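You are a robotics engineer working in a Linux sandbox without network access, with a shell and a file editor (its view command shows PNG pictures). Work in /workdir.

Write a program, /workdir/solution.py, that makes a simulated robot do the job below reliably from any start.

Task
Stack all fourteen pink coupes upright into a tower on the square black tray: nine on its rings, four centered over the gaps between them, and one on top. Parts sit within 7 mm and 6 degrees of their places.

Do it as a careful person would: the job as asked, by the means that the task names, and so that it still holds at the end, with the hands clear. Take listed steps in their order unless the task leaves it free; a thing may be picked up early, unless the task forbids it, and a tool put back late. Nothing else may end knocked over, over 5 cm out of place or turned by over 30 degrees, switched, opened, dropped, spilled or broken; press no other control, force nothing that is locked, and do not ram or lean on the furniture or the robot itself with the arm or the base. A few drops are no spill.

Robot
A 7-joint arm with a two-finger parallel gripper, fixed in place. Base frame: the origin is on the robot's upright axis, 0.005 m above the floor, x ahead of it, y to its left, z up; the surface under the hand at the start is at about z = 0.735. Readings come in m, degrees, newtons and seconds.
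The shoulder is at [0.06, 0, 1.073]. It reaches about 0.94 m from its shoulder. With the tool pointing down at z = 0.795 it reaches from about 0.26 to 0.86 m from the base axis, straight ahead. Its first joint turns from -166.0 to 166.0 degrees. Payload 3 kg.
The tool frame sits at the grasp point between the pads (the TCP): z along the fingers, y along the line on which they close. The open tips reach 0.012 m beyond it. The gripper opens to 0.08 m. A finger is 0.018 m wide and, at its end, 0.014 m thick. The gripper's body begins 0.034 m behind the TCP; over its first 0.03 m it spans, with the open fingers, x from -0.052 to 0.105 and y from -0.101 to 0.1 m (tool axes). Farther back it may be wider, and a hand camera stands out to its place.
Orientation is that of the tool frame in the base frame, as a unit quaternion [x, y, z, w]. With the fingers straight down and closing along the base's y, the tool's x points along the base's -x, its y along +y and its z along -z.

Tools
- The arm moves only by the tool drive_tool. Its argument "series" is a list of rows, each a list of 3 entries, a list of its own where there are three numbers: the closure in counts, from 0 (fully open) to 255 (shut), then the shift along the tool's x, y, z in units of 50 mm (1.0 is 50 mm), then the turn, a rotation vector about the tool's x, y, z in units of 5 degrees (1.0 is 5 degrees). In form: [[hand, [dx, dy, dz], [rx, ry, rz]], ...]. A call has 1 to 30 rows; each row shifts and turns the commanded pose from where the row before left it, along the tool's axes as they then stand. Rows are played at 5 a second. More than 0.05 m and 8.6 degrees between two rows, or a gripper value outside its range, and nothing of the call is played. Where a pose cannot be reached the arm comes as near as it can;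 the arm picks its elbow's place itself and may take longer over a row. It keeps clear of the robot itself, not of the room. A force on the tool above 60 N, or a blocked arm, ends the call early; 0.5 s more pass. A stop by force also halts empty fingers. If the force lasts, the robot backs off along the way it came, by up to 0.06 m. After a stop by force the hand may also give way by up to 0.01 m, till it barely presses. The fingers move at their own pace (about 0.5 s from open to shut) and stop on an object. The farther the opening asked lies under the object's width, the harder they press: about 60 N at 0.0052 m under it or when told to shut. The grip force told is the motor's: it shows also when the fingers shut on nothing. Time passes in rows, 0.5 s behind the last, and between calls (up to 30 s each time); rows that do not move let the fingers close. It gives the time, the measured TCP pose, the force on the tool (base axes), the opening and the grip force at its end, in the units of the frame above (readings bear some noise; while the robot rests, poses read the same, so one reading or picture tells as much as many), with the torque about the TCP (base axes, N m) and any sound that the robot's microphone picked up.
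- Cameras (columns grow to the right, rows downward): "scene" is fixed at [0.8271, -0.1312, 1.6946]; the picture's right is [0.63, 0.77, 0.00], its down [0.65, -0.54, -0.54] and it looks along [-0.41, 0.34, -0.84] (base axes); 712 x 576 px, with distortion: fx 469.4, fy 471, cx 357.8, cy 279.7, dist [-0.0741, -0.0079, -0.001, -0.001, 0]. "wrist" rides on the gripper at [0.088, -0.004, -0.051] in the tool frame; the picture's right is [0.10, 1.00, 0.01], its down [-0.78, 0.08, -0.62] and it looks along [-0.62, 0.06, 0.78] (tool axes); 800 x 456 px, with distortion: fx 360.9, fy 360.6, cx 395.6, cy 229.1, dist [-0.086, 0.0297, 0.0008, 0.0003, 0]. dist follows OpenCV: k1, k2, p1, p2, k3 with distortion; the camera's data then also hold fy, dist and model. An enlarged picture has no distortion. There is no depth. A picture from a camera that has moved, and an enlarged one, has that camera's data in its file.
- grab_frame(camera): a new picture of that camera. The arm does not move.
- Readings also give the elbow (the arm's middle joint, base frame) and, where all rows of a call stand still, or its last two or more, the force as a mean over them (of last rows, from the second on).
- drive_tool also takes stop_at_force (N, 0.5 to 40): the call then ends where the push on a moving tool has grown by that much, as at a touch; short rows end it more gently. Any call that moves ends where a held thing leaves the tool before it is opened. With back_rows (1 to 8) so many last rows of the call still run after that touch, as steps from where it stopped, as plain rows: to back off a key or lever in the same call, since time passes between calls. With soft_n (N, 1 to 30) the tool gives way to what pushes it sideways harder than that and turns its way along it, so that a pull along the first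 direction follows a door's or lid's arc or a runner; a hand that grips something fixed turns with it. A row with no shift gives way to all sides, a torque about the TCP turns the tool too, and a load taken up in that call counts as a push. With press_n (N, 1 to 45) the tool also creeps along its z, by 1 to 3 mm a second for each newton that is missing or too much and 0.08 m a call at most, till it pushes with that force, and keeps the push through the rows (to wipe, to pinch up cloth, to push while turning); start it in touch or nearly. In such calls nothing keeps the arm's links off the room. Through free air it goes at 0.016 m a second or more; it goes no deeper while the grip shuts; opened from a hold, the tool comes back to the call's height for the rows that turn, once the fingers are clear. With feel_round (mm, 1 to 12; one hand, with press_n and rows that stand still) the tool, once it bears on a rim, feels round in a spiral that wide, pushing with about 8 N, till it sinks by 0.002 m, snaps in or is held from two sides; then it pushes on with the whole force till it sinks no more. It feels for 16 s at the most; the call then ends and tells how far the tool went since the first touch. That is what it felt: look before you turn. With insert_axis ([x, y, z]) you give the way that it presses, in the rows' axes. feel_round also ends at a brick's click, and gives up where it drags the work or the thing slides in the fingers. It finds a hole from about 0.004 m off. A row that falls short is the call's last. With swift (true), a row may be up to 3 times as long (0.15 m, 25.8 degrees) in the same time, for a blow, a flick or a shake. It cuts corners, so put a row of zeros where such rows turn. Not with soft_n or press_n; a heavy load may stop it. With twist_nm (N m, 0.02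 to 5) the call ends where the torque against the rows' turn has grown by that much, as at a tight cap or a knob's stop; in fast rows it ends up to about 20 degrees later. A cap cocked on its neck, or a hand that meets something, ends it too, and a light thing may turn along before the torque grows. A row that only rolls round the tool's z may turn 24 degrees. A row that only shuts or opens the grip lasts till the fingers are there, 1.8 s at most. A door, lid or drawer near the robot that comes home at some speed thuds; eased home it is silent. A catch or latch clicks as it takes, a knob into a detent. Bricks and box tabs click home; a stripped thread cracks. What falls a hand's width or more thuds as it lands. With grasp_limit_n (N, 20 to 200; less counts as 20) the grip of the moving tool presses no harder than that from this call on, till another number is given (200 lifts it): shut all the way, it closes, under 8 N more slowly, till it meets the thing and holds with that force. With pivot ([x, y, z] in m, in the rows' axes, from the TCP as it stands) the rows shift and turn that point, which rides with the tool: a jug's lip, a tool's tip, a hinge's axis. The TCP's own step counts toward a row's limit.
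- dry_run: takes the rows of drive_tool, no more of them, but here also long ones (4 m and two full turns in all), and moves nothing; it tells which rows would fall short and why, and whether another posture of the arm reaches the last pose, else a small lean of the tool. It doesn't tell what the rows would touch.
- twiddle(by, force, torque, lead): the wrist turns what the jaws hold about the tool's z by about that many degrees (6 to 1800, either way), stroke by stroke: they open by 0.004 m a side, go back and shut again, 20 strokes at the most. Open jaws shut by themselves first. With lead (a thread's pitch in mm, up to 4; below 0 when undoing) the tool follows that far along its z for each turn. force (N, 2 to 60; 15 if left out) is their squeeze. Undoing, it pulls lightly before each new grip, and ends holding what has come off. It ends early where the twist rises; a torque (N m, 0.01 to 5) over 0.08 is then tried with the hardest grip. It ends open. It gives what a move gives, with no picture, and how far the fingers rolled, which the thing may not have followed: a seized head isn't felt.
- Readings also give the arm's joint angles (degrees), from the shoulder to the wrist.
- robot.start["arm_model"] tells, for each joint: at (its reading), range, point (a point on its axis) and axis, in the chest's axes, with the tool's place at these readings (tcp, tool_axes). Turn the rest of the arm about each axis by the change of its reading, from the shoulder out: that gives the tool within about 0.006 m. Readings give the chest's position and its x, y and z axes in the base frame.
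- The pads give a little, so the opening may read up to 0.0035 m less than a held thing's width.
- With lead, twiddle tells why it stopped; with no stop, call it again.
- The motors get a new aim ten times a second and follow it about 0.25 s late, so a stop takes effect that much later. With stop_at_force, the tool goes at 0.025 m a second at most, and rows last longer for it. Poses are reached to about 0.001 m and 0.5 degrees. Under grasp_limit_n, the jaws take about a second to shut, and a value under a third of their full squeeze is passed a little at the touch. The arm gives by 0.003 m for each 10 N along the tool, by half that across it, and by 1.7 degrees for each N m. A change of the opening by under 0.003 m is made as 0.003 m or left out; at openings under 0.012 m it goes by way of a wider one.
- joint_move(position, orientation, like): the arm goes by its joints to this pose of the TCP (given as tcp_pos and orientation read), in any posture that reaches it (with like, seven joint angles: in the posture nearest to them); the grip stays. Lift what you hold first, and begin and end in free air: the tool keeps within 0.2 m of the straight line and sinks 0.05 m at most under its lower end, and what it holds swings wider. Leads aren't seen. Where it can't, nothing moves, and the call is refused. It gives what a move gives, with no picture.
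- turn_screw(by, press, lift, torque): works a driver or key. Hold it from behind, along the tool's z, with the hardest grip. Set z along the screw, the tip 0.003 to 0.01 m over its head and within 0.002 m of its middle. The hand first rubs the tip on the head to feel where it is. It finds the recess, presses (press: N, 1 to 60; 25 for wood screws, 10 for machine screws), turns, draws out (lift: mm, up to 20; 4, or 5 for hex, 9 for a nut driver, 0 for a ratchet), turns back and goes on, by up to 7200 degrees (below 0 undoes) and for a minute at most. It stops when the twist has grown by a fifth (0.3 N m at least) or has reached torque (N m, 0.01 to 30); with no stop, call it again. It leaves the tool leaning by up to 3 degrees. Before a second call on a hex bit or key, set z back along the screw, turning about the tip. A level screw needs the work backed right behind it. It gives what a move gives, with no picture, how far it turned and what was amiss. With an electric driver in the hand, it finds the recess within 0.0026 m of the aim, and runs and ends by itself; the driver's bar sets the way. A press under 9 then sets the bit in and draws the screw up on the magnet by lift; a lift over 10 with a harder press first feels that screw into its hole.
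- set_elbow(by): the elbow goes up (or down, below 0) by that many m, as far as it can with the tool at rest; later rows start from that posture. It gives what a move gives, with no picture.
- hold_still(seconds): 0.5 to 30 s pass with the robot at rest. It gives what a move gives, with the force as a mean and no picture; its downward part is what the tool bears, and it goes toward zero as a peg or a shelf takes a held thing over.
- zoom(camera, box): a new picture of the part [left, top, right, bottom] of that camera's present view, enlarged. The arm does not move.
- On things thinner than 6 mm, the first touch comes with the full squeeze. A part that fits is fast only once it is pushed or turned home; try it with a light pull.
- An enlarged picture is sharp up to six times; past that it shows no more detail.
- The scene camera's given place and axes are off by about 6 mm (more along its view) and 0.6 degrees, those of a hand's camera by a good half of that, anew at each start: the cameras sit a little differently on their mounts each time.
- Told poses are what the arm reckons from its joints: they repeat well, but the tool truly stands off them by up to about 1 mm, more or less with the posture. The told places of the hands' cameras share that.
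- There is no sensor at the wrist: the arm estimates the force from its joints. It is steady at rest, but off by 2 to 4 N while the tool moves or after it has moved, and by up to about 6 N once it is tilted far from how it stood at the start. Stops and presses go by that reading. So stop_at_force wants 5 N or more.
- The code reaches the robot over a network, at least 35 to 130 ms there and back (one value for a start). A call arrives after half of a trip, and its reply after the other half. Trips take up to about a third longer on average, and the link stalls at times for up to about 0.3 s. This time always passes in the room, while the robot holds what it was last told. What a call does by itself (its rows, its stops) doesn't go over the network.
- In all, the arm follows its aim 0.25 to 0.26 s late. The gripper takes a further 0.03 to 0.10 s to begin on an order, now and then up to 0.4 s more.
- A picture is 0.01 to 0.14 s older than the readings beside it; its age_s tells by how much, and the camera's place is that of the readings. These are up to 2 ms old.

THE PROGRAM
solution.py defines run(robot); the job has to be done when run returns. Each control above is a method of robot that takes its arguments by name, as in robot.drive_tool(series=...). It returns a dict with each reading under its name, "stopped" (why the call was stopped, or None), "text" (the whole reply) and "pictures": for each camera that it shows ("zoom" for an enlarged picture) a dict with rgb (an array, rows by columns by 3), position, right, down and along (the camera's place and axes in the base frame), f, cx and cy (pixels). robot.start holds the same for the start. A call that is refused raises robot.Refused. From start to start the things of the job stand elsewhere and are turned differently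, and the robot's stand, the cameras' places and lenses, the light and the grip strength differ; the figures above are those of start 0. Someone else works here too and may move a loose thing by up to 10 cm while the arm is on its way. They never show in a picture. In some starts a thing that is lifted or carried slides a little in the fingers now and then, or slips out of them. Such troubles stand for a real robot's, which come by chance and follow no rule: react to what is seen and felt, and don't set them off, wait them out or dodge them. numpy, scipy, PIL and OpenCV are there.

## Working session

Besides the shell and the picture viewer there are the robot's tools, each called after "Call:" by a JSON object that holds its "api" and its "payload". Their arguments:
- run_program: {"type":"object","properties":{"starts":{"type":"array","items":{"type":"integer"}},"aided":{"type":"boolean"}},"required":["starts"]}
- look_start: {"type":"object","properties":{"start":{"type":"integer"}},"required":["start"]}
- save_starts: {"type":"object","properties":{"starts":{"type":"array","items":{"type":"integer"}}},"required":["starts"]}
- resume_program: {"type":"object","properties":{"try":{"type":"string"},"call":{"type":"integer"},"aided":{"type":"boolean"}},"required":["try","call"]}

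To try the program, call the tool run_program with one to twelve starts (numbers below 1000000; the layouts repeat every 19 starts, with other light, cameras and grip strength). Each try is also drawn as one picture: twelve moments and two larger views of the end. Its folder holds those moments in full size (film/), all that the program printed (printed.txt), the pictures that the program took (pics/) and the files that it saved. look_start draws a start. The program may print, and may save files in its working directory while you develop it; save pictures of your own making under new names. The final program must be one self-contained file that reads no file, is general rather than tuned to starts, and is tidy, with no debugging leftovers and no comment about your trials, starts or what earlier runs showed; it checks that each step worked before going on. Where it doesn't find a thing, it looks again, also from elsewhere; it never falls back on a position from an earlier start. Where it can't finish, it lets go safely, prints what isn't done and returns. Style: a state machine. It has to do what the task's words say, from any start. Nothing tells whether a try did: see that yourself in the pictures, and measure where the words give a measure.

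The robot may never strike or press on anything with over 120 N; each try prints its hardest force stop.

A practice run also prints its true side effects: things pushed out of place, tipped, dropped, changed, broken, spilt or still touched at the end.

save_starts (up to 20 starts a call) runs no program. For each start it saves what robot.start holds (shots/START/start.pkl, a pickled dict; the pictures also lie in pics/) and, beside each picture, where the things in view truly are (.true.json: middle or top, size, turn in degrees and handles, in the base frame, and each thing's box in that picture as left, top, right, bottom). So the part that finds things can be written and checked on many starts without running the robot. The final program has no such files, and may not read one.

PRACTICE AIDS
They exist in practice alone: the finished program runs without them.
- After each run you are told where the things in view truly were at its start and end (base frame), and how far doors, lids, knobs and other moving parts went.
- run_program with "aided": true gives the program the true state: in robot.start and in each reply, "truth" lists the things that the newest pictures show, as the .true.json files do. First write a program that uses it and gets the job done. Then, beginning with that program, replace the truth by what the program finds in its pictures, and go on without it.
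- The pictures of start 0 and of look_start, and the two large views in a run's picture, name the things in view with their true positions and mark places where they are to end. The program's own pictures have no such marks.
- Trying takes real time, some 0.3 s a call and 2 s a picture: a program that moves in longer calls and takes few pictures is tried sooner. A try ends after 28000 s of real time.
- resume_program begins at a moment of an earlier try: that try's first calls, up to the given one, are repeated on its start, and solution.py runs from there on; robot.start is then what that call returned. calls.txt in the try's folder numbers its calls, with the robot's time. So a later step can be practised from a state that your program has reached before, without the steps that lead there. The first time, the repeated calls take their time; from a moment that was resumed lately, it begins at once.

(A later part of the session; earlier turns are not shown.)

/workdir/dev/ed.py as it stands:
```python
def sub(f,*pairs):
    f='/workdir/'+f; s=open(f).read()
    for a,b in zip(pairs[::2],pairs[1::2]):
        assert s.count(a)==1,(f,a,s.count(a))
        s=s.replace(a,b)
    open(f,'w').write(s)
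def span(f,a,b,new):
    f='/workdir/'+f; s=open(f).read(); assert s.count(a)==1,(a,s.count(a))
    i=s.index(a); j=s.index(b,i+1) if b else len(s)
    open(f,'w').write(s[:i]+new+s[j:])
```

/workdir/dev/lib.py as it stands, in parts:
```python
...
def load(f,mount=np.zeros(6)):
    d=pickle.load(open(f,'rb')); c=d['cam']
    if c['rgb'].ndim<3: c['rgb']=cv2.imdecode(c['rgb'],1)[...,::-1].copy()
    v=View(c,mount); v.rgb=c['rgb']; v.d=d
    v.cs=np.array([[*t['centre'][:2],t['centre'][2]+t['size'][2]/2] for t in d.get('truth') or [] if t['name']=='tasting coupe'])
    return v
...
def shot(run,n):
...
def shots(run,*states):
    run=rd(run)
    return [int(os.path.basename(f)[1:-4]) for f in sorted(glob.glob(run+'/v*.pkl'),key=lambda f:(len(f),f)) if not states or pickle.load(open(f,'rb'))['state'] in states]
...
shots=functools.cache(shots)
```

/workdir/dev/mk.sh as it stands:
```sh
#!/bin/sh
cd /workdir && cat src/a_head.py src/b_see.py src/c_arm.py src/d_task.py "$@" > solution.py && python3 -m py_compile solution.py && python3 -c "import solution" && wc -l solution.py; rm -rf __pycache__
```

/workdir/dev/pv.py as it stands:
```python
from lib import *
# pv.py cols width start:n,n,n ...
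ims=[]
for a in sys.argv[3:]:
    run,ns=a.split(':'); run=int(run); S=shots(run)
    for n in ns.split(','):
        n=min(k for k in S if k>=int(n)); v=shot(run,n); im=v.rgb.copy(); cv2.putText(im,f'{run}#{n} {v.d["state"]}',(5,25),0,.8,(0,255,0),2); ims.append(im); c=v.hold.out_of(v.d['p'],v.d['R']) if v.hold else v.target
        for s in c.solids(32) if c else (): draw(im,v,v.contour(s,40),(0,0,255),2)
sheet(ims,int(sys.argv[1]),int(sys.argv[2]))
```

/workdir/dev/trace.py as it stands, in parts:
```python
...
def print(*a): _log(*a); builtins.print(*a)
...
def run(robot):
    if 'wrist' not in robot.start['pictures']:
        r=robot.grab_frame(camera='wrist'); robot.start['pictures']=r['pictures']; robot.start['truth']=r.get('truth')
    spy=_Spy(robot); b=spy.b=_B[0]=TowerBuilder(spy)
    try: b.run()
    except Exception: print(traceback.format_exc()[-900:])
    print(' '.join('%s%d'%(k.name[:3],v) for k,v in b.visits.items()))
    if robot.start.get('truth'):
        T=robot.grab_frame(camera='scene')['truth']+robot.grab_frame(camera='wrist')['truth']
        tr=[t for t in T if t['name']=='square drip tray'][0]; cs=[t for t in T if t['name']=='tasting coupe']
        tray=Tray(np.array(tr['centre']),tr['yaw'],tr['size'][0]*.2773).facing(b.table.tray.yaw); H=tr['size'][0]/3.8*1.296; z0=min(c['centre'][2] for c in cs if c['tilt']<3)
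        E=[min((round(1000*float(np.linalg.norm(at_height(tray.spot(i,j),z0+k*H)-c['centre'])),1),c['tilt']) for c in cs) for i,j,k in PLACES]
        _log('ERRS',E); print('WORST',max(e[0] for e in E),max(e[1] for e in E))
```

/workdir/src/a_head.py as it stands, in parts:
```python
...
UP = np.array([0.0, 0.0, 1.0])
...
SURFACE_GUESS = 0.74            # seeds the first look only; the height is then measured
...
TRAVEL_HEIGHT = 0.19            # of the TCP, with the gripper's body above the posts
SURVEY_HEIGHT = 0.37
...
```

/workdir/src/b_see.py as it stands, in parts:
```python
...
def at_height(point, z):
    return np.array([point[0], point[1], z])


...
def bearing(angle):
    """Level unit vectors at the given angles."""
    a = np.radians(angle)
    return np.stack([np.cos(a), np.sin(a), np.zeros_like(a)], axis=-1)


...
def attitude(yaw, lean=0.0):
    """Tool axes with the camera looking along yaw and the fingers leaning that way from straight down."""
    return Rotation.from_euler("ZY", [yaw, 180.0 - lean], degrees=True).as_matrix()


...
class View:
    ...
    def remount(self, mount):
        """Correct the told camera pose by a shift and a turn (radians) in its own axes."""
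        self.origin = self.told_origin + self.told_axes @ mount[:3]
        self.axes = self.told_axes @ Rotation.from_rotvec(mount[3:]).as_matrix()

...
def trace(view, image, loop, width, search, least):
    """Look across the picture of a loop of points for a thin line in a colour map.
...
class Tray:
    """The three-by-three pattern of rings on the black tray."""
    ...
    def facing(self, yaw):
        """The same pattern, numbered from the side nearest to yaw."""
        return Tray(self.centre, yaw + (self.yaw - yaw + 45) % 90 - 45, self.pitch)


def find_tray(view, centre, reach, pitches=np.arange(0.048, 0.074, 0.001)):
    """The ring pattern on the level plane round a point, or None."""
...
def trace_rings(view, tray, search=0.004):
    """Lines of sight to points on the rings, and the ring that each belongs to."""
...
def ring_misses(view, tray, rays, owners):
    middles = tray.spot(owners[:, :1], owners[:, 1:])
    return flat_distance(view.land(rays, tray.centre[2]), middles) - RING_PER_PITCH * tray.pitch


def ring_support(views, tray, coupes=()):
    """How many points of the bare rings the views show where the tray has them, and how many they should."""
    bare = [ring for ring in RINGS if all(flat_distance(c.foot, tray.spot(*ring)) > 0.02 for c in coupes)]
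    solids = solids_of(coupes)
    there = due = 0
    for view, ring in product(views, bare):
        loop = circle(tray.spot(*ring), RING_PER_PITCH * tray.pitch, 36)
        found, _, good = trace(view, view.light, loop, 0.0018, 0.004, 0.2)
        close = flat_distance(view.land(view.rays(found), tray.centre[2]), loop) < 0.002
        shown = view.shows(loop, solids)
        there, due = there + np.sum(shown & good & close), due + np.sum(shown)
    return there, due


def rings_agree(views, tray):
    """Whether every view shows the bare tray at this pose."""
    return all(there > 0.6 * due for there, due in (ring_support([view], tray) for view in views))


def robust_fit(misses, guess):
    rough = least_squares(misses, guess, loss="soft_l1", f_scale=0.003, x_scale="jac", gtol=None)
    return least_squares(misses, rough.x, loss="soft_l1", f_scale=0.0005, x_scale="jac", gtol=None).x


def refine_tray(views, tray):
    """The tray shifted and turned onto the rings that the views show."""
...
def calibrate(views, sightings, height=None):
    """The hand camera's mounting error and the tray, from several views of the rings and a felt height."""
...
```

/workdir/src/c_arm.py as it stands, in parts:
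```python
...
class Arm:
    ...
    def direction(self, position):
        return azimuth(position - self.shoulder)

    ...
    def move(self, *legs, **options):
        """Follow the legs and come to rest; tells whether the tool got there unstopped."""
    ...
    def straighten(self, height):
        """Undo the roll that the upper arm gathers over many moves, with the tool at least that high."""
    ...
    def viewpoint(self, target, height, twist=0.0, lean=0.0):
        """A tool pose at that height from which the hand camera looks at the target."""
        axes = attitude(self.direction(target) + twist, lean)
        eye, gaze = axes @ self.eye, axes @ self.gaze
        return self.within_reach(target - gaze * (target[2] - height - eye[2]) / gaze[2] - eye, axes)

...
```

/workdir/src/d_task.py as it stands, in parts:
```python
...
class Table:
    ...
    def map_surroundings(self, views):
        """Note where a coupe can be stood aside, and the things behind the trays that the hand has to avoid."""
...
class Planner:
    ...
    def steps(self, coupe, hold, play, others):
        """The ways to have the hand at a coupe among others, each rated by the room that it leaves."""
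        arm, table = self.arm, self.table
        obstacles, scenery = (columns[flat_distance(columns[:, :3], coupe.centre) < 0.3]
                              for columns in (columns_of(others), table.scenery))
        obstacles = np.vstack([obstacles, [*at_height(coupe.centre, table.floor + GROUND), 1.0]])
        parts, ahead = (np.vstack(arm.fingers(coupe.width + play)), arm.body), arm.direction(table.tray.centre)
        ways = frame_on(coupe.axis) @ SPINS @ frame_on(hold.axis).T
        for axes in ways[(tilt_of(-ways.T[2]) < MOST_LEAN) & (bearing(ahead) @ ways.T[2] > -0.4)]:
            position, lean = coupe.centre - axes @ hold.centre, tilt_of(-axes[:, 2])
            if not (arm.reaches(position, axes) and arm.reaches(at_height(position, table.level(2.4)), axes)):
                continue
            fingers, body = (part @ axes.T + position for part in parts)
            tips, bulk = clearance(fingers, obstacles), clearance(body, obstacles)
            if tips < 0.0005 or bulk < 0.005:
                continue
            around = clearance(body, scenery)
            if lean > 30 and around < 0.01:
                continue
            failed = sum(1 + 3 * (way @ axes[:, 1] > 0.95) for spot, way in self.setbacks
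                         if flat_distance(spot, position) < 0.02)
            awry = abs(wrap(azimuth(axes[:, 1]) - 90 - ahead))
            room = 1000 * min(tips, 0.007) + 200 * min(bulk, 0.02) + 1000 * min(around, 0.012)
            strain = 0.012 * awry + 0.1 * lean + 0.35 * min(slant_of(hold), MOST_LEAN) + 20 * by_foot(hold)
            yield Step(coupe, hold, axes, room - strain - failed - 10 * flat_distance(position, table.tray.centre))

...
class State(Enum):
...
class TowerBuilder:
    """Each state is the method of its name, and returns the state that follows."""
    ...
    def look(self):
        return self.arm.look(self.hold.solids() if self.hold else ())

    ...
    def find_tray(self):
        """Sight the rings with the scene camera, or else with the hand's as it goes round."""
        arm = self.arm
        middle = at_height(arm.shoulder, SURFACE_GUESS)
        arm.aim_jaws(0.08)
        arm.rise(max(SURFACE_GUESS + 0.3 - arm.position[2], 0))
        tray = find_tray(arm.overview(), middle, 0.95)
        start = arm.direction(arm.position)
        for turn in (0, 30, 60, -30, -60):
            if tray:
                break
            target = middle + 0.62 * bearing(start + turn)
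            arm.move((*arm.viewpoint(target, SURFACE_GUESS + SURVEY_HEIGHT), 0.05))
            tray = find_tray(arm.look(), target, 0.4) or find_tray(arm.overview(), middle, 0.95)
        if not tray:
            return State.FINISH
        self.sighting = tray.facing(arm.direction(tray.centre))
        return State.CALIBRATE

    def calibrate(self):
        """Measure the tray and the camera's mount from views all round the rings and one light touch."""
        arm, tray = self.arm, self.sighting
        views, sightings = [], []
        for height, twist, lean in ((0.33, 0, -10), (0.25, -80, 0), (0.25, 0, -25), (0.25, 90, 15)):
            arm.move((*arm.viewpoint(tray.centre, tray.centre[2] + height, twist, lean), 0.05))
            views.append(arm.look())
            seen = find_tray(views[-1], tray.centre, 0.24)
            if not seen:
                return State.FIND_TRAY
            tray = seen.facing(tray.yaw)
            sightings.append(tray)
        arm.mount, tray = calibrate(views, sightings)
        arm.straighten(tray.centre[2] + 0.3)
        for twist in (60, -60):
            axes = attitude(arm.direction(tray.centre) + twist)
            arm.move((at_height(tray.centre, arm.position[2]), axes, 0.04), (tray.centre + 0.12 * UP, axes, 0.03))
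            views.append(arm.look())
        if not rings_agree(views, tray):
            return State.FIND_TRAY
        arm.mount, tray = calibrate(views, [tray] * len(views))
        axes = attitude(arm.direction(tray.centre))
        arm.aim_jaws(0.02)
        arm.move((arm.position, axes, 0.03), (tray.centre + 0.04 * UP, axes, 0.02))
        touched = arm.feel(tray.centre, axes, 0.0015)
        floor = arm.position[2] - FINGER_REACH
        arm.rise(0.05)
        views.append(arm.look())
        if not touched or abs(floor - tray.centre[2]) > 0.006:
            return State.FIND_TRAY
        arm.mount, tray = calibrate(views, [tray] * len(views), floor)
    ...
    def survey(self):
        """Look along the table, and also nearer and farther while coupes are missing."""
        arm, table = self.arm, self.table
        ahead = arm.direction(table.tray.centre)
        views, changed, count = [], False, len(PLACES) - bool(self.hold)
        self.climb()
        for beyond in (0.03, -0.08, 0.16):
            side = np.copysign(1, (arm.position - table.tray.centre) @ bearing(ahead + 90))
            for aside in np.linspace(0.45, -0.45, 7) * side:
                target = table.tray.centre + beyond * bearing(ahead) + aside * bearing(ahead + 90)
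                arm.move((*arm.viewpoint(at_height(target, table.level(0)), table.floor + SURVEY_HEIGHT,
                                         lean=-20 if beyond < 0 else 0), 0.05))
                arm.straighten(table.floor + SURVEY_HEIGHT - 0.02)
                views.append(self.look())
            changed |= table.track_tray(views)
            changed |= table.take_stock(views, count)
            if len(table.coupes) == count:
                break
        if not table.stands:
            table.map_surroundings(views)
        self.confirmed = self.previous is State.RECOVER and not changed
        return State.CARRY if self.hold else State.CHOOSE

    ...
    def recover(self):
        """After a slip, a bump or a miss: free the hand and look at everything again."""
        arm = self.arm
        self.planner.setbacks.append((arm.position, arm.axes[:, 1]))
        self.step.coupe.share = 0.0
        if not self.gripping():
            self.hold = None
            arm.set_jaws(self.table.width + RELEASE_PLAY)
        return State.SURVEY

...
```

View /workdir/dev/m.png

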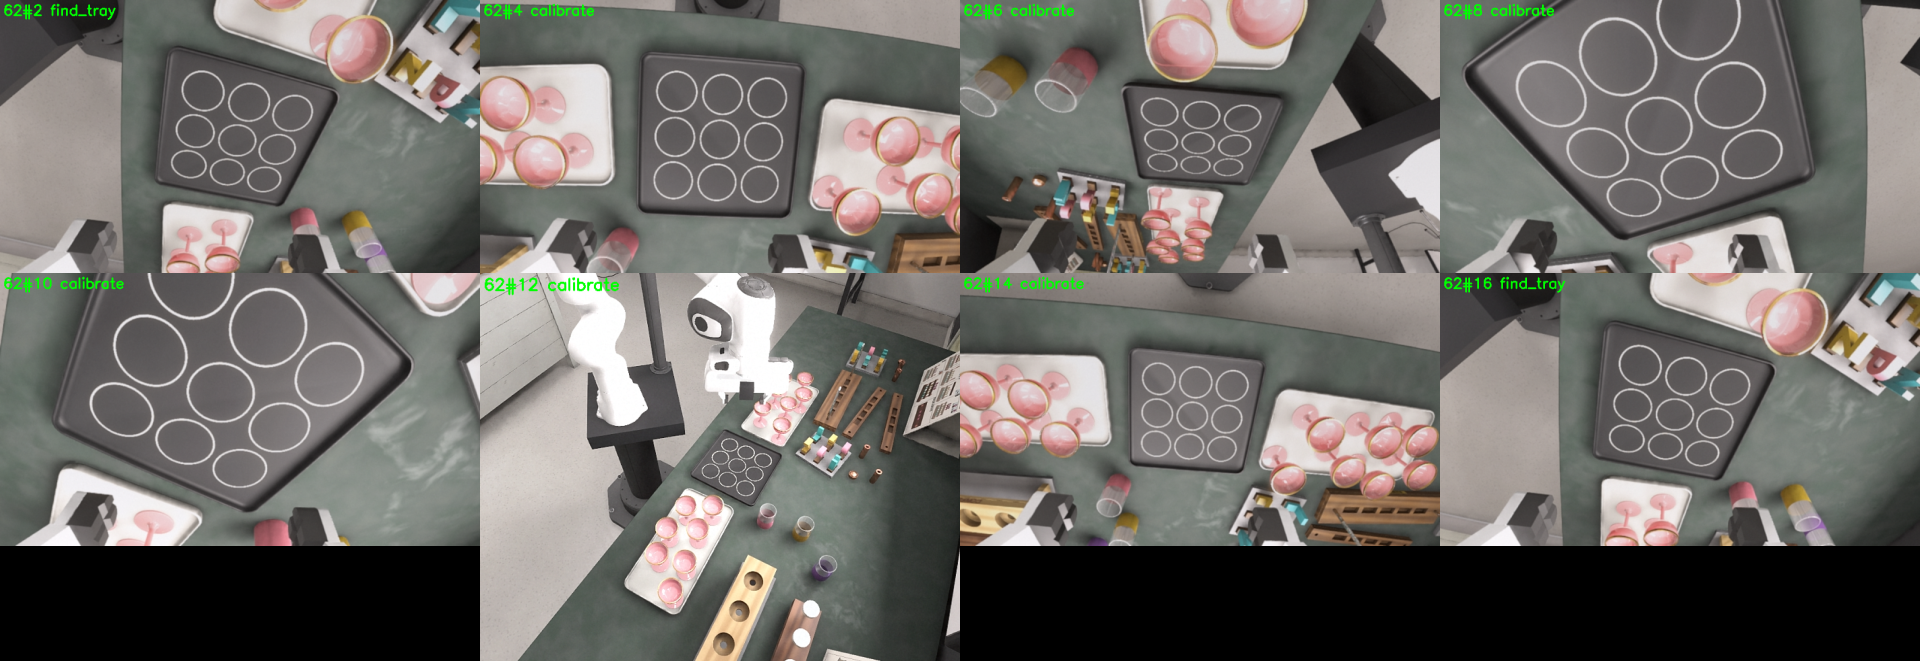

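```bash
cd /workdir/dev; export OMP_NUM_THREADS=1 OPENBLAS_NUM_THREADS=1; echo ERRS >> ../runs/021_start62/log.txt; cat > t29.py <<'EOF'
from lib import *
for r,reps in ((62,4),(61,1),(63,1),(58,1),(54,1)):
  S=shots(r,'calibrate')
  for k in range(reps):
    vs=[shot(r,n) for n in S[6*k:6*k+6]]; T=[t for t in vs[0].d['truth'] if t['name']=='square drip tray'][0]; c=np.array(T['centre'])
    for v in vs: v.remount(np.zeros(6))
    ss=[find_tray(v,at_height(c,.74),.24).facing(T['yaw']) for v in vs[:4]]; m,t=calibrate(vs[:4],ss); e4=(t.centre-c)*1000
    for v in vs: v.remount(m)
    pre=[round(a/b,2) for a,b in (ring_support([v],t) for v in vs[4:])]
    m,t=calibrate(vs,[t]*4+[find_tray(v,t.centre,.15).facing(t.yaw) for v in vs[4:]])
    print(r,'e4',e4,np.array(pre),'e6',(t.centre-c)*1000,'pitch %.2f/%.2f'%(t.pitch*1000,T['size'][0]*277.3),'per view',np.array([np.linalg.norm(refine_tray([v],t).centre-t.centre)*1000 for v in vs]),'age',np.array([v.d['cam'].get('age_s',0) for v in vs]).max())
EOF
python3 t29.py; grep -h CAL\  ../runs/02[01]*/log.txt | wc -l;  python3 pv.py 3 600 63:330,471,564; python3 st.py 63:577:999 68 | cut -c1-130 | grep -v "STOCK\|next_pick cpu 0.0" | head -60
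```

```text
62 e4 [ 1.34 -2.38 -3.25] [0.31 0.75] e6 [ 0.79 -1.78 -3.14] pitch 62.40/62.67 per view [0.71 0.47 1.08 1.27 1.78 0.78] age 0.041
62 e4 [ 1.48 -2.39 -2.92] [0.32 1.  ] e6 [ 0.87 -1.72 -2.79] pitch 62.47/62.67 per view [0.79 0.56 1.09 1.42 1.51 0.78] age 0.046
62 e4 [ 1.53 -2.53 -3.36] [0.28 0.95] e6 [ 0.9  -1.89 -3.05] pitch 62.47/62.67 per view [0.92 0.54 1.   1.32 1.74 0.75] age 0.037
62 e4 [ 1.69 -2.41 -3.04] [0.23 0.63] e6 [ 0.97 -1.64 -2.79] pitch 62.45/62.67 per view [0.93 0.5  1.38 1.72 2.11 0.82] age 0.039
61 e4 [ 0.49  0.03 -1.73] [1. 1.] e6 [ 0.38  0.1  -1.89] pitch 57.17/57.12 per view [0.04 0.03 0.23 0.15 0.13 0.16] age 0.041
63 e4 [ 0.06 -1.06 -1.44] [1. 1.] e6 [ 0.12 -1.04 -1.24] pitch 62.35/62.39 per view [0.04 0.07 0.07 0.03 0.06 0.06] age 0.041
58 e4 [ 0.97  0.14 -1.9 ] [1. 1.] e6 [ 0.88  0.23 -1.81] pitch 63.36/63.50 per view [0.37 0.16 0.4  0.21 0.12 0.05] age 0.118
54 e4 [ 0.86 -0.51 -2.16] [1. 1.] e6 [ 0.78 -0.38 -1.78] pitch 58.69/58.79 per view [0.25 0.08 0.09 0.17 0.16 0.1 ] age 0.094
45
== 021_start63
636 next_pick cpu 0.6 ([752.6 252. 773.2] t93 s0.65, None, slant 96 twist -20 lean 3)
640 APPROACH->RECOVER #640 drive t1052 [747.1 253.5 843.3] F [-1.4, -0.7, 1.8] op 0.071 0.0 stopped in row 3: the force on the too
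662 next_pick cpu 0.6 ([752.3 251.6 773.8] t92 s0.65, None, slant 96 twist -20 lean 4)
666 APPROACH->RECOVER #666 drive t1088 [747.2 250.3 843.3] F [-0.2, -1.5, 4.3] op 0.0712 0.0 stopped in row 3: the force on the to
689 next_pick cpu 0.6 ([752.6 252. 773.1] t92 s0.65, None, slant 96 twist -20 lean 4)
693 APPROACH->RECOVER #693 drive t1126 [748.2 253. 843.3] F [-1.0, -2.1, 2.8] op 0.071 0.0 stopped in row 4: the force on the tool
715 next_pick cpu 0.6 ([752.6 251.7 773.8] t92 s0.65, None, slant 96 twist -20 lean 4)
719 APPROACH->RECOVER #719 drive t1161 [747.7 252.7 843.4] F [-1.4, 0.1, 1.7] op 0.071 0.1 stopped in row 4: the force on the tool
741 next_pick cpu 0.6 ([752.5 251.9 773.3] t92 s0.64, None, slant 96 twist 160 lean 4)
743 APPROACH->RECOVER fit [751.9 252. 773.3] t92 s0.30 d [-0.6 0. 0. ]
765 next_pick cpu 0.6 ([753.1 252.5 772. ] t92 s0.65, None, slant 96 twist -20 lean 4)
769 APPROACH->RECOVER #769 drive t1234 [747.5 251.9 843. ] F [-1.9, -1.3, 0.8] op 0.071 0.1 stopped in row 4: the force on the too
791 next_pick cpu 0.6 ([752.8 252. 773.2] t92 s0.64, None, slant 96 twist 160 lean 4)
793 APPROACH->RECOVER fit [751. 251.8 773.2] t92 s0.28 d [-1.8 -0.1 0. ]
815 next_pick cpu 0.7 ([752.5 251.9 773.3] t92 s0.64, None, slant 104 twist -22 lean 12)
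822 laying cpu 0.2 ([683.4 199.1 780.5] t110 s0.00, None, slant 104 twist -95 lean 6)
830 coupe [0.677, 0.235, 0.779] 86
852 next_pick cpu 0.4 ([689.1 197.7 782.6] t87 s0.65, None, slant 40 twist -90 lean 47)
859 parking cpu 0.2 ([352.1 495. 827.6] t0 s0.65, None, slant 40 twist -49 lean 40)
862 HOLD [-4.9 -1.5 -2.1] [-37.7 -0.4] 0.76
866 HOLD [-1.4 0.3 -4. ] [-35.6 0.8] 0.83
== 021_start68
110 INJECT row 11 of 14
110 coupe [0.406, 0.238, 0.761] 90
112 CARRY->RECOVER #112 drive t201 [396.1 307.8 925.9] F [0.8, -0.5, -1.4] op 0.001 0.0 injected
132 next_pick cpu 0.3 ([382.1 208.9 758.5] t91 s0.55, None, slant 88 twist 18 lean 3)
138 laying cpu 0.0 ([325.8 527. 765.1] t86 s0.00, None, slant 88 twist -5 lean 2)
146 coupe [0.348, 0.556, 0.764] 86
147 coupe [0.344, 0.558, 0.764] 86
168 CONTRADICTED->RECOVER CONTRADICTED
208 INJECT row 11 of 14
208 coupe [0.389, 0.535, 0.762] 82
208 coupe [0.287, 0.613, 0.764] 87
210 CARRY->RECOVER #210 drive t376 [451.2 425.3 927.2] F [1.6, 1.5, -1.0] op 0.0 39.2 injected
231 next_pick cpu 1.0 ([364.3 561.3 766. ] t82 s0.57, None, slant 80 twist 69 lean 5)
235 APPROACH->RECOVER fit [363.8 561.6 766. ] t82 s0.32 d [-0.3 0.5 0. ]
256 next_pick cpu 0.9 ([364.5 561.9 765. ] t81 s0.59, None, slant 80 twist 69 lean 5)
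262 laying cpu 0.0 ([325.8 527. 765.1] t86 s0.00, None, slant 80 twist 175 lean 8)
290 next_pick cpu 0.6 ([699. 89.9 813.1] t1 s0.57, None, slant 0 twist 32 lean 1)
298 HOLD [-4.1 -0. -1. ] [1.3 0.2] 0.84
298 SET_DOWN->CARRY HOLD [-4.1 -0. -1. ] [1.3 0.2] 0.84
300 HOLD [-3.8 0.2 -1.1] [1.4 0.2] 0.78
303 HOLD [-3.4 0.3 -1.6] [1.4 0.2] 0.84
387 SET_DOWN->CARRY HOLD [ 4.1 0.5 -8.6] [0.5 0. ] 0.77
389 SET_DOWN->CARRY HOLD [ 0.5 0.2 -5.7] [0.3 0.3] 0.84
402 APPROACH->RECOVER fit [775.3 -8. 813.8] t0 s0.34 d [ 0.7 -2. 0. ]
446 SET_DOWN->CARRY HOLD [ 5.4 0.4 -9.3] [0.6 0.1] 0.71
448 SET_DOWN->CARRY HOLD [-0.7 0.1 -4. ] [ 0. -0.] 0.75
453 SET_DOWN->CARRY HOLD [ 4.6 0.5 -8.5] [ 0.5 -0.1] 0.65
455 SET_DOWN->CARRY HOLD [-0.6 0.2 -4.5] [0.1 0. ] 0.75
472 next_pick cpu 1.0 ([323.8 527.5 765.1] t87 s0.70, None, slant 40 twist 174 lean 47)
480 parking cpu 0.4 ([597.9 188.2 809.5] t0 s0.53, None, slant 40 twist 21 lean 40)
483 HOLD [ 0.5 0.1 -6.7] [-34.5 0.7] 0.81
483 SET_DOWN->CARRY HOLD [ 0.5 0.1 -6.7] [-34.5 0.7] 0.81
484 parking cpu 0.4 ([597.9 188.2 809.5] t0 s0.53, None, slant 37 twist 25 lean 37)
486 HOLD [ 0. 0.8 -6. ] [-34.5 1.3] 0.82
489 HOLD [-0. 0.4 -6.9] [-34.9 0.6] 0.84
534 next_pick cpu 0.6 ([257. 589.6 764.3] t88 s0.60, None, slant 40 twist 148 lean 48)
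541 parking cpu 0.4 ([597.9 188.2 809.5] t0 s0.53, None, slant 40 twist 21 lean 40)
```

View /workdir/dev/m.png

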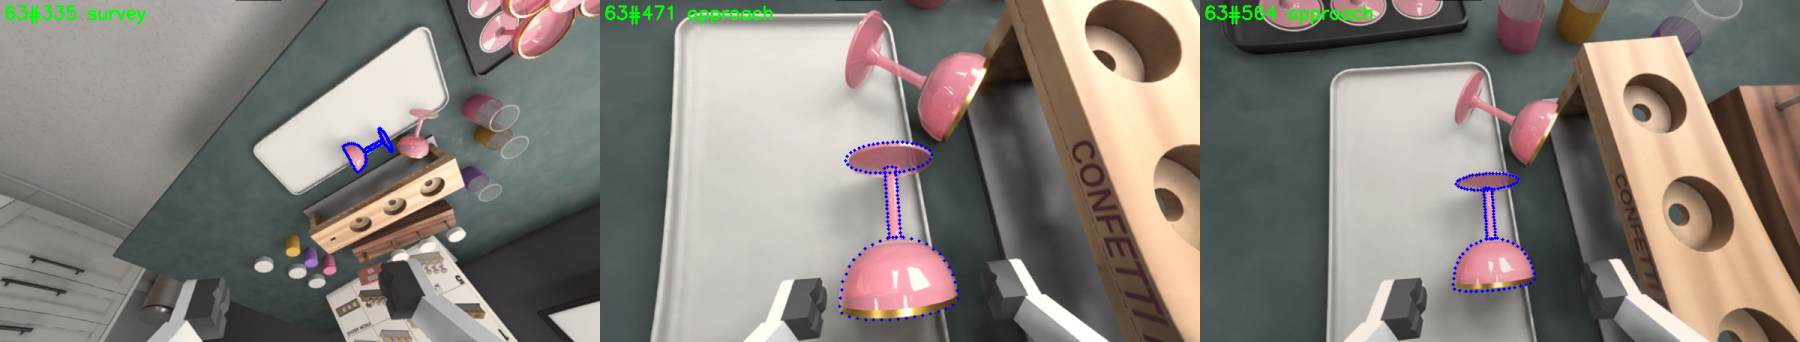

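```bash
cd /workdir/dev; export OMP_NUM_THREADS=1 OPENBLAS_NUM_THREADS=1; cat > t30.py <<'EOF'
from lib import *
T={}
for n in shots(63,'survey')[:7]:
    for t in shot(63,n).d['truth']:
        if 'coupe' not in t['name']: T[t['name']]=t
print([(k,round(t['centre'][2]+t['size'][2]/2-.751,3)) for k,t in T.items() if 'size' in t and t['centre'][2]+t['size'][2]/2>.8])
print([t['centre'] for n in shots(63,'survey')[::20] for t in shot(63,n).d['truth'] if 'cone' in t['name'] and t['size'][0]>.15])
for r in (62,58,57,56,59,64,65,66,67,68):
    vs=[shot(r,n) for n in shots(r,'calibrate')[:6]]; T=[t for t in vs[0].d['truth'] if t['name']=='square drip tray'][0]; c=np.array(T['centre'])
    m=vs[5].d['mount']
    for v in vs: v.remount(m)
    ss=[find_tray(v,c,.15).facing(T['yaw']) for v in vs]; traces=[trace_rings(v,s) for v,s in zip(vs,ss)]; out=[]
    for name,on in (('none',[]),('f',[0]),('tilt',[1,2]),('pp',[3,4]),('f+pp',[0,3,4]))[:5 if r==62 else 1:]+(() if r==62 else (('f+pp',[0,3,4]),('tilt',[1,2]))):
        def misses(x):
            e=np.zeros(5); e[on]=x[11:]; Q=Rotation.from_rotvec([e[1],e[2],0]).as_matrix()
            for v in vs: v.remount(x[:6]); v.axes=Q@v.axes; v.origin=c+Q@(v.origin-c)
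            t=Tray(np.r_[x[6:8],x[10]],x[8],x[9])
            return np.concatenate([ring_misses(v,t,tr[0]+[e[3],e[4],e[0]],tr[1]) for v,tr in zip(vs,traces)]+[.05*x[:6]]*25)
        x=robust_fit(misses,np.r_[m,c[:2],T['yaw'],ss[0].pitch,c[2],np.zeros(len(on))])
        out.append('%s %.2f %s e%s'%(name,np.median(abs(misses(x)))*1000,(x[11:]*1000).round(),((np.r_[x[6:8],x[10]]-c)*1000).round(1)))
    print(r,' | '.join(out))
EOF
python3 t30.py
```

```text
[('pink tube', 0.071)]
[]
62 none 0.56 [] e[ 0.8 -1.8 -3.1] | f 0.46 [45.] e[ 0.7 -1.7 -4. ] | tilt 0.55 [3. 2.] e[ 0.8 -1.8 -3.2] | pp 0.56 [1. 5.] e[ 0.8 -1.8 -3.1] | f+pp 0.45 [53.  2. -9.] e[ 0.6 -1.7 -4.2]
58 none 0.14 [] e[ 0.9  0.2 -1.8] | f+pp 0.13 [-10.   3.   5.] e[ 0.8  0.2 -1.8] | tilt 0.13 [1. 2.] e[ 0.9  0.2 -1.8]
57 none 0.12 [] e[-0.6  0.1 -0.7] | f+pp 0.11 [ 6. -0. -1.] e[-0.7  0.1 -0.8] | tilt 0.11 [-0. -2.] e[-0.6  0.1 -0.7]
56 none 0.11 [] e[ 0.8 -0.1 -1.9] | f+pp 0.09 [19.  2. -4.] e[ 0.8 -0.2 -1.9] | tilt 0.11 [-1.  0.] e[ 0.8 -0.2 -1.9]
59 none 0.17 [] e[-0.3 -0.7 -1.4] | f+pp 0.16 [14.  1.  1.] e[-0.3 -0.6 -1.2] | tilt 0.17 [1. 1.] e[-0.3 -0.6 -1.4]
64 none 0.11 [] e[ 0.6 -0.1 -1.6] | f+pp 0.10 [-3.  3.  7.] e[ 0.6 -0.1 -1.6] | tilt 0.11 [-0.  2.] e[ 0.6 -0.1 -1.6]
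65 none 0.10 [] e[ 0.5 -1.2 -2.4] | f+pp 0.10 [-1.  1.  1.] e[ 0.5 -1.2 -2.4] | tilt 0.10 [1. 2.] e[ 0.5 -1.2 -2.4]
66 none 0.10 [] e[ 0.1  0.  -1.1] | f+pp 0.09 [5. 2. 1.] e[ 0.1  0.  -1.1] | tilt 0.10 [-1.  1.] e[ 0.1  0.  -1.2]
67 none 0.12 [] e[-1.   0.5 -1.1] | f+pp 0.12 [-6.  1.  0.] e[-1.   0.5 -1.1] | tilt 0.12 [-1. -1.] e[-1.   0.5 -1.1]
68 none 0.11 [] e[-1.6  0.3 -0.7] | f+pp 0.08 [16.  2. -4.] e[-1.7  0.3 -0.8] | tilt 0.10 [ 0. -3.] e[-1.6  0.3 -0.6]
```

```bash
cd /workdir/dev; export OMP_NUM_THREADS=1 OPENBLAS_NUM_THREADS=1; cat > t31.py <<'EOF'
from lib import *
np.set_printoptions(precision=1)
for r in (62,61):
    vs=[shot(r,n) for n in shots(r,'calibrate')[:6]]; T=[t for t in vs[0].d['truth'] if t['name']=='square drip tray'][0]; c=np.array(T['centre']); t=Tray(c-.0015*UP,T['yaw'],T['size'][0]*.2773)
    for v in vs:
        v.remount(vs[5].d['mount']); tr=trace_rings(v,find_tray(v,c,.15).facing(T['yaw']))
        def misses(x): v.remount(x); return ring_misses(v,t,*tr)
        x=robust_fit(misses,np.zeros(6)); print(r,v.n,'cam',x*1000,'base',v.told_axes@x[:3]*1000,v.told_axes@x[3:]*1000,'res %.2f'%(np.median(abs(misses(x)))*1000),'eye',(v.told_origin-v.d['p'])@v.d['R']*1000,len(tr[0]))
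EOF
python3 t31.py; grep drive ../runs/021_start62/log.txt | head -7 | sed 's/.*q /q /' | tr '\n' ' '; python3 - <<'EOF'
import json,glob
T={}
for f in glob.glob('/workdir/shots/*/pics/*.true.json')+glob.glob('/workdir/shots/*/*.true.json'):
    d=json.load(open(f)); d=d if isinstance(d,list) else d.get('things',d.get('truth'))
    z=[t['centre'][2] for t in d if t['name']=='square drip tray']
    for t in d:
        if z and 'size' in t and 'centre' in t: T[t['name']]=(round(t['centre'][2]+t['size'][2]/2-z[0],3),t['size'][:2])
print(T)
EOF
```

```text
62 4 cam [ 3.9  2.2 -5.6 -2.2 -3.9 13.4] base [-3.1  2.2  6.1] [  2.3   0.1 -14. ] res 0.05 eye [ 91.1   3.9 -47.3] 324
62 6 cam [ 4.   1.9 -6.   2.  -9.3 12.5] base [0.4 4.3 6. ] [ -0.1   2.3 -15.6] res 0.04 eye [ 91.4   3.7 -47. ] 324
62 8 cam [ 3.9  2.3 -5.8 -2.  -3.3 13. ] base [-1.8  3.5  6.2] [ -0.   -2.2 -13.4] res 0.04 eye [ 91.1   3.8 -46.9] 324
62 10 cam [  3.3   1.5  -5.2  -6.5 -14.    6.8] base [ 0.2 -4.4  4.6] [  7.8   2.6 -14.7] res 0.05 eye [ 91.    3.8 -47.2] 324
62 12 cam [  2.8   1.4  -5.6  -4.7 -10.5  12.6] base [-1.8 -2.7  5.5] [  5.   -0.3 -16.3] res 0.04 eye [ 90.9   3.8 -47.2] 310
62 14 cam [ 3.5  1.9 -5.6 -0.3 -9.3 13.8] base [-0.9  3.6  5.8] [ -0.5  -0.2 -16.6] res 0.04 eye [ 90.8   3.9 -47.3] 306
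61 4 cam [ 2.8 -0.2 -2.4  0.6  3.2 10.6] base [-2.8  0.8  2.3] [ 3.   6.1 -8.7] res 0.07 eye [ 86.5  -4.3 -49.6] 316
61 6 cam [ 3.  -0.8 -2.2 -0.9  0.9  9.4] base [-0.4  3.3  1.6] [ 4.8 -2.7 -7.7] res 0.06 eye [ 86.1  -4.9 -50.1] 323
61 8 cam [ 2.3  0.3 -2.1  2.8  4.9 11. ] base [-1.7  1.4  2.3] [  0.7   6.8 -10.3] res 0.05 eye [ 86.4  -4.8 -49.9] 324
61 10 cam [ 3.9 -1.  -1.8 -2.6  0.4  8.5] base [-0.5 -4.3  0.8] [-4.   5.5 -5.8] res 0.08 eye [ 86.4  -5.1 -50.2] 309
61 12 cam [ 2.2 -0.6 -2.4 -1.1  3.3 10.4] base [-1.1 -2.4  1.9] [-2.9  7.7 -7.3] res 0.04 eye [ 86.3  -5.  -49.6] 324
61 14 cam [ 2.2 -0.7 -2.2 -0.8  0.1  9.3] base [-1.6  2.2  1.7] [ 4.8 -0.7 -7.9] res 0.05 eye [ 86.5  -4.6 -49.8] 322
q [ 72 -10   0 129   0  61  72]  q [ 66 -20 -20 137  -7  72   2]  q [ 59 -10  -2 142  -1  47  92]  q [ 58  14 -15 111   2  81  -4]  q [  40    8  -18  120   19   60 -126]  q [ 55  10  -8 141   3  30 -62]  q [ 66  10 -18 141   6  29  55]  {'square drip tray': (0.006, [0.229, 0.229]), 'tasting coupe': (0.077, [0.06, 0.06]), 'serving tray': (0.007, [0.369, 0.161]), 'pink tube': (0.068, [0.046, 0.046]), 'gold z letter': (0.058, [0.04, 0.018])}
```

```bash
cd /workdir/dev; export OMP_NUM_THREADS=1 OPENBLAS_NUM_THREADS=1; cat > t31.py <<'EOF'
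from lib import *
import lib
np.set_printoptions(precision=1)
ls=least_squares
def spy(*a,**k):
    r=ls(*a,**k); print('  ',r.status,r.nfev,'%.3g'%r.cost,r.x[:6]*1000,r.x[8],r.x[9]*1000); return r
lib.least_squares=spy
r=62
vs=[shot(r,n) for n in shots(r,'calibrate')[:6]]; T=[t for t in vs[0].d['truth'] if t['name']=='square drip tray'][0]; c=np.array(T['centre']); t=Tray(c-.0015*UP,T['yaw'],T['size'][0]*.2773)
for v in vs: v.remount(np.zeros(6))
ss=[find_tray(v,at_height(c,.74),.24).facing(T['yaw']) for v in vs[:4]]; print([(s.yaw,s.pitch,len(trace_rings(v,s)[0])) for v,s in zip(vs,ss)]); calibrate(vs[:4],ss)
m=np.array([3.7,2,-5.7,-2,-8,13])/1000
for v in vs:
    v.remount(m); print(np.median(abs(ring_misses(v,t,*trace_rings(v,t))))*1000,(refine_tray.__globals__.update(least_squares=ls),(refine_tray([v],t).centre-t.centre)*1000)[1])
EOF
python3 t31.py
```

```text
[(np.float64(-42.0), np.float64(0.06300000000000001), 324), (np.float64(-42.0), np.float64(0.06400000000000002), 324), (np.float64(-42.0), np.float64(0.06400000000000002), 324), (np.float64(-42.0), np.float64(0.06400000000000002), 324)]
   2 9 0.000158 [ 2.   2.8  6.8  3.1 -6.9  0.6] -42.329637955869956 60.65033766332445
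   2 4 0.000117 [ 2.2  3.1  5.6  3.8 -7.3 -0.5] -42.248673840861976 60.85194821616471
1.3981429392157882 [ 1.4 -1.5  0. ]
1.2415000520667618 [ 1.7 -0.7  0. ]
1.2691778780838259 [ 1.2 -1.4  0. ]
2.4065983577176553 [-0.3 -3.4  0. ]
1.0347041303884734 [-1.4 -0.5  0. ]
0.4643089103440953 [0.6 0.4 0. ]
```

```bash
cd /workdir/dev; export OMP_NUM_THREADS=1 OPENBLAS_NUM_THREADS=1; cat > e1.py <<'EOF'
from ed import *
sub('src/b_see.py',"tray.centre[2]), loop) < 0.002","tray.centre[2]), loop) < 0.003")
span('src/d_task.py',"        views, sightings = [], []\n","        axes = attitude(arm.direction(tray.centre))\n",'''        views, sightings = [], []
        for height, twist, lean in ((0.33, 0, -10), (0.25, -80, 0), (0.25, 0, -25), (0.25, 90, 15),
                                    (0.12, 60, 0), (0.12, -60, 0)):
            position, axes = arm.viewpoint(tray.centre, tray.centre[2] + height, twist, lean)
            if height > TRAVEL_HEIGHT:
                arm.move((position, axes, 0.05))
            else:
                arm.straighten(tray.centre[2] + 0.3)
                arm.move((at_height(tray.centre, arm.position[2]), axes, 0.04), (tray.centre + height * UP, axes, 0.03))
            views.append(arm.look())
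            seen = find_tray(views[-1], tray.centre, 0.24)
            if not seen:
                return State.FIND_TRAY
            tray = seen.facing(tray.yaw)
            sightings.append(tray)
            if len(views) > 3:
                arm.mount, tray = calibrate(views, sightings)
                if not rings_agree(views, tray):
                    return State.FIND_TRAY
''')
sub('src/d_task.py',"        middle = at_height(arm.shoulder, SURFACE_GUESS)\n","        middle = at_height(arm.shoulder, SURFACE_GUESS)\n        arm.mount = np.zeros(6)\n",
"""            failed = sum(1 + 3 * (way @ axes[:, 1] > 0.95) for spot, way in self.setbacks
""","""            failed = sum(1 + 30 * max(np.sum(way * axes) - 2.75, 0) for spot, way in self.setbacks
""","(arm.position, arm.axes[:, 1])","(self.step.pose)",
"""            table.map_surroundings(views)
""","""            for side in (side, -side):
                target = table.tray.centre + 0.13 * bearing(ahead) - 0.35 * side * bearing(ahead + 90)
                arm.move((*arm.viewpoint(target, table.floor + SURVEY_HEIGHT, -55 * side), 0.05))
                views.append(self.look())
            table.map_surroundings(views)
""")
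sub('src/d_task.py',"append((self.step.pose))","append(self.step.pose)")
sub('dev/trace.py',"if robot.start.get('truth'):\n        T=","if robot.start.get('truth') and b.table:\n        T=")
EOF
python3 e1.py; cat > short.py <<'EOF'
TowerBuilder.choose=lambda self:State.FINISH
EOF
cd ..; dev/mk.sh dev/trace.py dev/short.py
```

```text
1487 solution.py
```

Call:
{"api": "run_program", "payload": {"starts": [62,63,65,54], "aided": true}}

```text
start 62: the program ran to its end; ended at 71 s after 43 calls; force stops 0; side effects: none; picture: runs/022_start62/film.png
truly, at the start (base frame, m): square drip tray middle [0.392, 0.353, 0.753], turned -43.0 degrees; tasting coupe middle [0.11, 0.68, 0.79], turned 68.0 degrees; tasting coupe middle [0.091, 0.603, 0.79], turned -107.0 degrees; tasting coupe middle [0.189, 0.644, 0.79], turned -139.0 degrees; tasting coupe middle [0.149, 0.558, 0.79], turned 10.0 degrees; tasting coupe middle [0.224, 0.574, 0.79], turned -53.0 degrees; tasting coupe middle [0.227, 0.48, 0.79], turned 108.0 degrees; tasting coupe middle [0.315, 0.519, 0.79], turned 150.0 degrees; tasting coupe middle [0.558, 0.236, 0.79], turned -25.0 degrees; tasting coupe middle [0.545, 0.164, 0.79], turned 176.0 degrees; tasting coupe middle [0.619, 0.183, 0.79], turned -76.0 degrees; tasting coupe middle [0.599, 0.104, 0.79], turned -139.0 degrees; tasting coupe middle [0.699, 0.134, 0.79], turned 129.0 degrees; tasting coupe middle [0.663, 0.07, 0.79], turned -14.0 degrees; tasting coupe middle [0.761, 0.091, 0.79], turned 59.0 degrees; serving tray middle [0.177, 0.578, 0.753], turned -45.0 degrees
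truly, at the end (base frame, m): square drip tray middle [0.392, 0.353, 0.753], turned -43.0 degrees; tasting coupe middle [0.11, 0.68, 0.79], turned 68.0 degrees; tasting coupe middle [0.091, 0.603, 0.79], turned -107.0 degrees; tasting coupe middle [0.189, 0.644, 0.79], turned -139.0 degrees; tasting coupe middle [0.149, 0.558, 0.79], turned 10.0 degrees; tasting coupe middle [0.224, 0.574, 0.79], turned -53.0 degrees; tasting coupe middle [0.227, 0.48, 0.79], turned 108.0 degrees; tasting coupe middle [0.315, 0.519, 0.79], turned 150.0 degrees; tasting coupe middle [0.558, 0.236, 0.79], turned -25.0 degrees; tasting coupe middle [0.545, 0.164, 0.79], turned 176.0 degrees; tasting coupe middle [0.619, 0.183, 0.79], turned -76.0 degrees; tasting coupe middle [0.599, 0.104, 0.79], turned -139.0 degrees; tasting coupe middle [0.699, 0.134, 0.79], turned 129.0 degrees; tasting coupe middle [0.663, 0.07, 0.79], turned -14.0 degrees; tasting coupe middle [0.761, 0.091, 0.79], turned 59.0 degrees
Not done: 14 of the tower's places lack an upright coupe.
FIN1 CAL1 SUR1 CHO1 FIN1
WORST 239.3 0

start 63: the program ran to its end; ended at 69 s after 42 calls; force stops 0; side effects: none; picture: runs/022_start63/film.png
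truly, at the start (base frame, m): square drip tray middle [0.466, 0.355, 0.753], turned -48.0 degrees; tasting coupe middle [0.167, 0.709, 0.79], turned -51.0 degrees; tasting coupe middle [0.165, 0.634, 0.79], turned -40.0 degrees; tasting coupe middle [0.238, 0.633, 0.79], turned -126.0 degrees; tasting coupe middle [0.222, 0.551, 0.79], turned 125.0 degrees; tasting coupe middle [0.288, 0.581, 0.79], turned -68.0 degrees; tasting coupe middle [0.281, 0.472, 0.79], turned -59.0 degrees; tasting coupe middle [0.362, 0.489, 0.79], turned -60.0 degrees; tasting coupe middle [0.671, 0.236, 0.79], turned -74.0 degrees; tasting coupe middle [0.622, 0.174, 0.79], turned 88.0 degrees; tasting coupe middle [0.727, 0.171, 0.79], turned -77.0 degrees; tasting coupe middle [0.669, 0.116, 0.79], turned -56.0 degrees; tasting coupe middle [0.755, 0.1, 0.79], turned -4.0 degrees; tasting coupe middle [0.742, 0.029, 0.79], turned -136.0 degrees; tasting coupe middle [0.817, 0.038, 0.79], turned 48.0 degrees; gold z letter middle [0.5, 0.575, 0.78], turned -50.0 degrees
truly, at the end (base frame, m): square drip tray middle [0.466, 0.355, 0.753], turned -48.0 degrees; tasting coupe middle [0.167, 0.709, 0.79], turned -51.0 degrees; tasting coupe middle [0.165, 0.634, 0.79], turned -40.0 degrees; tasting coupe middle [0.238, 0.633, 0.79], turned -126.0 degrees; tasting coupe middle [0.222, 0.551, 0.79], turned 125.0 degrees; tasting coupe middle [0.288, 0.581, 0.79], turned -68.0 degrees; tasting coupe middle [0.281, 0.472, 0.79], turned -59.0 degrees; tasting coupe middle [0.362, 0.489, 0.79], turned -60.0 degrees; tasting coupe middle [0.671, 0.236, 0.79], turned -74.0 degrees; tasting coupe middle [0.622, 0.174, 0.79], turned 88.0 degrees; tasting coupe middle [0.727, 0.171, 0.79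], turned -77.0 degrees; tasting coupe middle [0.669, 0.116, 0.79], turned -56.0 degrees; tasting coupe middle [0.755, 0.1, 0.79], turned -4.0 degrees; tasting coupe middle [0.742, 0.029, 0.79], turned -136.0 degrees; tasting coupe middle [0.817, 0.038, 0.79], turned 48.0 degrees
Not done: 14 of the tower's places lack an upright coupe.
FIN1 CAL1 SUR1 CHO1 FIN1
WORST 228.7 0

start 65: the program ran to its end; ended at 71 s after 42 calls; force stops 0; side effects: none; picture: runs/022_start65/film.png
truly, at the start (base frame, m): square drip tray middle [0.494, 0.509, 0.748], turned -38.0 degrees; tasting coupe middle [0.164, 0.782, 0.782], turned 51.0 degrees; tasting coupe middle [0.148, 0.685, 0.782], turned -110.0 degrees; tasting coupe middle [0.246, 0.742, 0.782], turned -124.0 degrees; tasting coupe middle [0.247, 0.621, 0.782], turned 113.0 degrees; tasting coupe middle [0.31, 0.657, 0.782], turned -2.0 degrees; tasting coupe middle [0.311, 0.571, 0.782], turned -114.0 degrees; tasting coupe middle [0.39, 0.627, 0.782], turned 39.0 degrees; tasting coupe middle [0.621, 0.396, 0.782], turned 130.0 degrees; tasting coupe middle [0.617, 0.305, 0.782], turned -49.0 degrees; tasting coupe middle [0.686, 0.329, 0.782], turned -42.0 degrees; tasting coupe middle [0.679, 0.247, 0.782], turned -67.0 degrees; tasting coupe middle [0.764, 0.263, 0.782], turned -32.0 degrees; tasting coupe middle [0.728, 0.199, 0.782], turned 89.0 degrees; tasting coupe middle [0.829, 0.208, 0.782], turned -144.0 degrees; serving tray middle [0.251, 0.674, 0.748], turned -38.0 degrees
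truly, at the end (base frame, m): square drip tray middle [0.494, 0.509, 0.748], turned -38.0 degrees; tasting coupe middle [0.164, 0.782, 0.782], turned 51.0 degrees; tasting coupe middle [0.148, 0.685, 0.782], turned -110.0 degrees; tasting coupe middle [0.246, 0.742, 0.782], turned -124.0 degrees; tasting coupe middle [0.247, 0.621, 0.782], turned 113.0 degrees; tasting coupe middle [0.31, 0.657, 0.782], turned -2.0 degrees; tasting coupe middle [0.311, 0.571, 0.782], turned -114.0 degrees; tasting coupe middle [0.39, 0.627, 0.782], turned 39.0 degrees; tasting coupe middle [0.621, 0.396, 0.782], turned 130.0 degrees; tasting coupe middle [0.617, 0.305, 0.782], turned -49.0 degrees; tasting coupe middle [0.686, 0.329, 0.782], turned -42.0 degrees; tasting coupe middle [0.679, 0.247, 0.782], turned -67.0 degrees; tasting coupe middle [0.764, 0.263, 0.782], turned -32.0 degrees; tasting coupe middle [0.728, 0.199, 0.782], turned 89.0 degrees; tasting coupe middle [0.829, 0.208, 0.782], turned -144.0 degrees
Not done: 14 of the tower's places lack an upright coupe.
FIN1 CAL1 SUR1 CHO1 FIN1
WORST 211.8 0

start 54: the program ran to its end; ended at 72 s after 42 calls; force stops 0; side effects: none; picture: runs/022_start54/film.png
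truly, at the start (base frame, m): square drip tray middle [0.362, 0.358, 0.745], turned -61.0 degrees; tasting coupe middle [0.034, 0.677, 0.781], turned -177.0 degrees; tasting coupe middle [0.021, 0.573, 0.781], turned -112.0 degrees; tasting coupe middle [0.089, 0.61, 0.781], turned 56.0 degrees; tasting coupe middle [0.072, 0.527, 0.781], turned 107.0 degrees; tasting coupe middle [0.142, 0.556, 0.781], turned 78.0 degrees; tasting coupe middle [0.142, 0.489, 0.781], turned -17.0 degrees; tasting coupe middle [0.238, 0.518, 0.781], turned 53.0 degrees; tasting coupe middle [0.5, 0.213, 0.781], turned 71.0 degrees; tasting coupe middle [0.516, 0.136, 0.781], turned -125.0 degrees; tasting coupe middle [0.58, 0.188, 0.781], turned 24.0 degrees; tasting coupe middle [0.576, 0.088, 0.781], turned 75.0 degrees; tasting coupe middle [0.662, 0.137, 0.781], turned -148.0 degrees; tasting coupe middle [0.672, 0.068, 0.781], turned 77.0 degrees; tasting coupe middle [0.746, 0.078, 0.781], turned 97.0 degrees; pink tube middle [0.585, 0.326, 0.777], turned -45.0 degrees
truly, at the end (base frame, m): square drip tray middle [0.362, 0.358, 0.745], turned -61.0 degrees; tasting coupe middle [0.034, 0.677, 0.781], turned -177.0 degrees; tasting coupe middle [0.021, 0.573, 0.781], turned -112.0 degrees; tasting coupe middle [0.089, 0.61, 0.781], turned 56.0 degrees; tasting coupe middle [0.072, 0.527, 0.781], turned 107.0 degrees; tasting coupe middle [0.142, 0.556, 0.781], turned 78.0 degrees; tasting coupe middle [0.142, 0.489, 0.781], turned -17.0 degrees; tasting coupe middle [0.238, 0.518, 0.781], turned 53.0 degrees; tasting coupe middle [0.5, 0.213, 0.781], turned 71.0 degrees; tasting coupe middle [0.516, 0.136, 0.781], turned -125.0 degrees; tasting coupe middle [0.58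, 0.188, 0.781], turned 24.0 degrees; tasting coupe middle [0.576, 0.088, 0.781], turned 75.0 degrees; tasting coupe middle [0.662, 0.137, 0.781], turned -148.0 degrees; tasting coupe middle [0.672, 0.068, 0.781], turned 77.0 degrees; tasting coupe middle [0.746, 0.078, 0.781], turned 97.0 degrees
Not done: 14 of the tower's places lack an upright coupe.
FIN1 CAL1 SUR1 CHO1 FIN1
WORST 246.9 0
```

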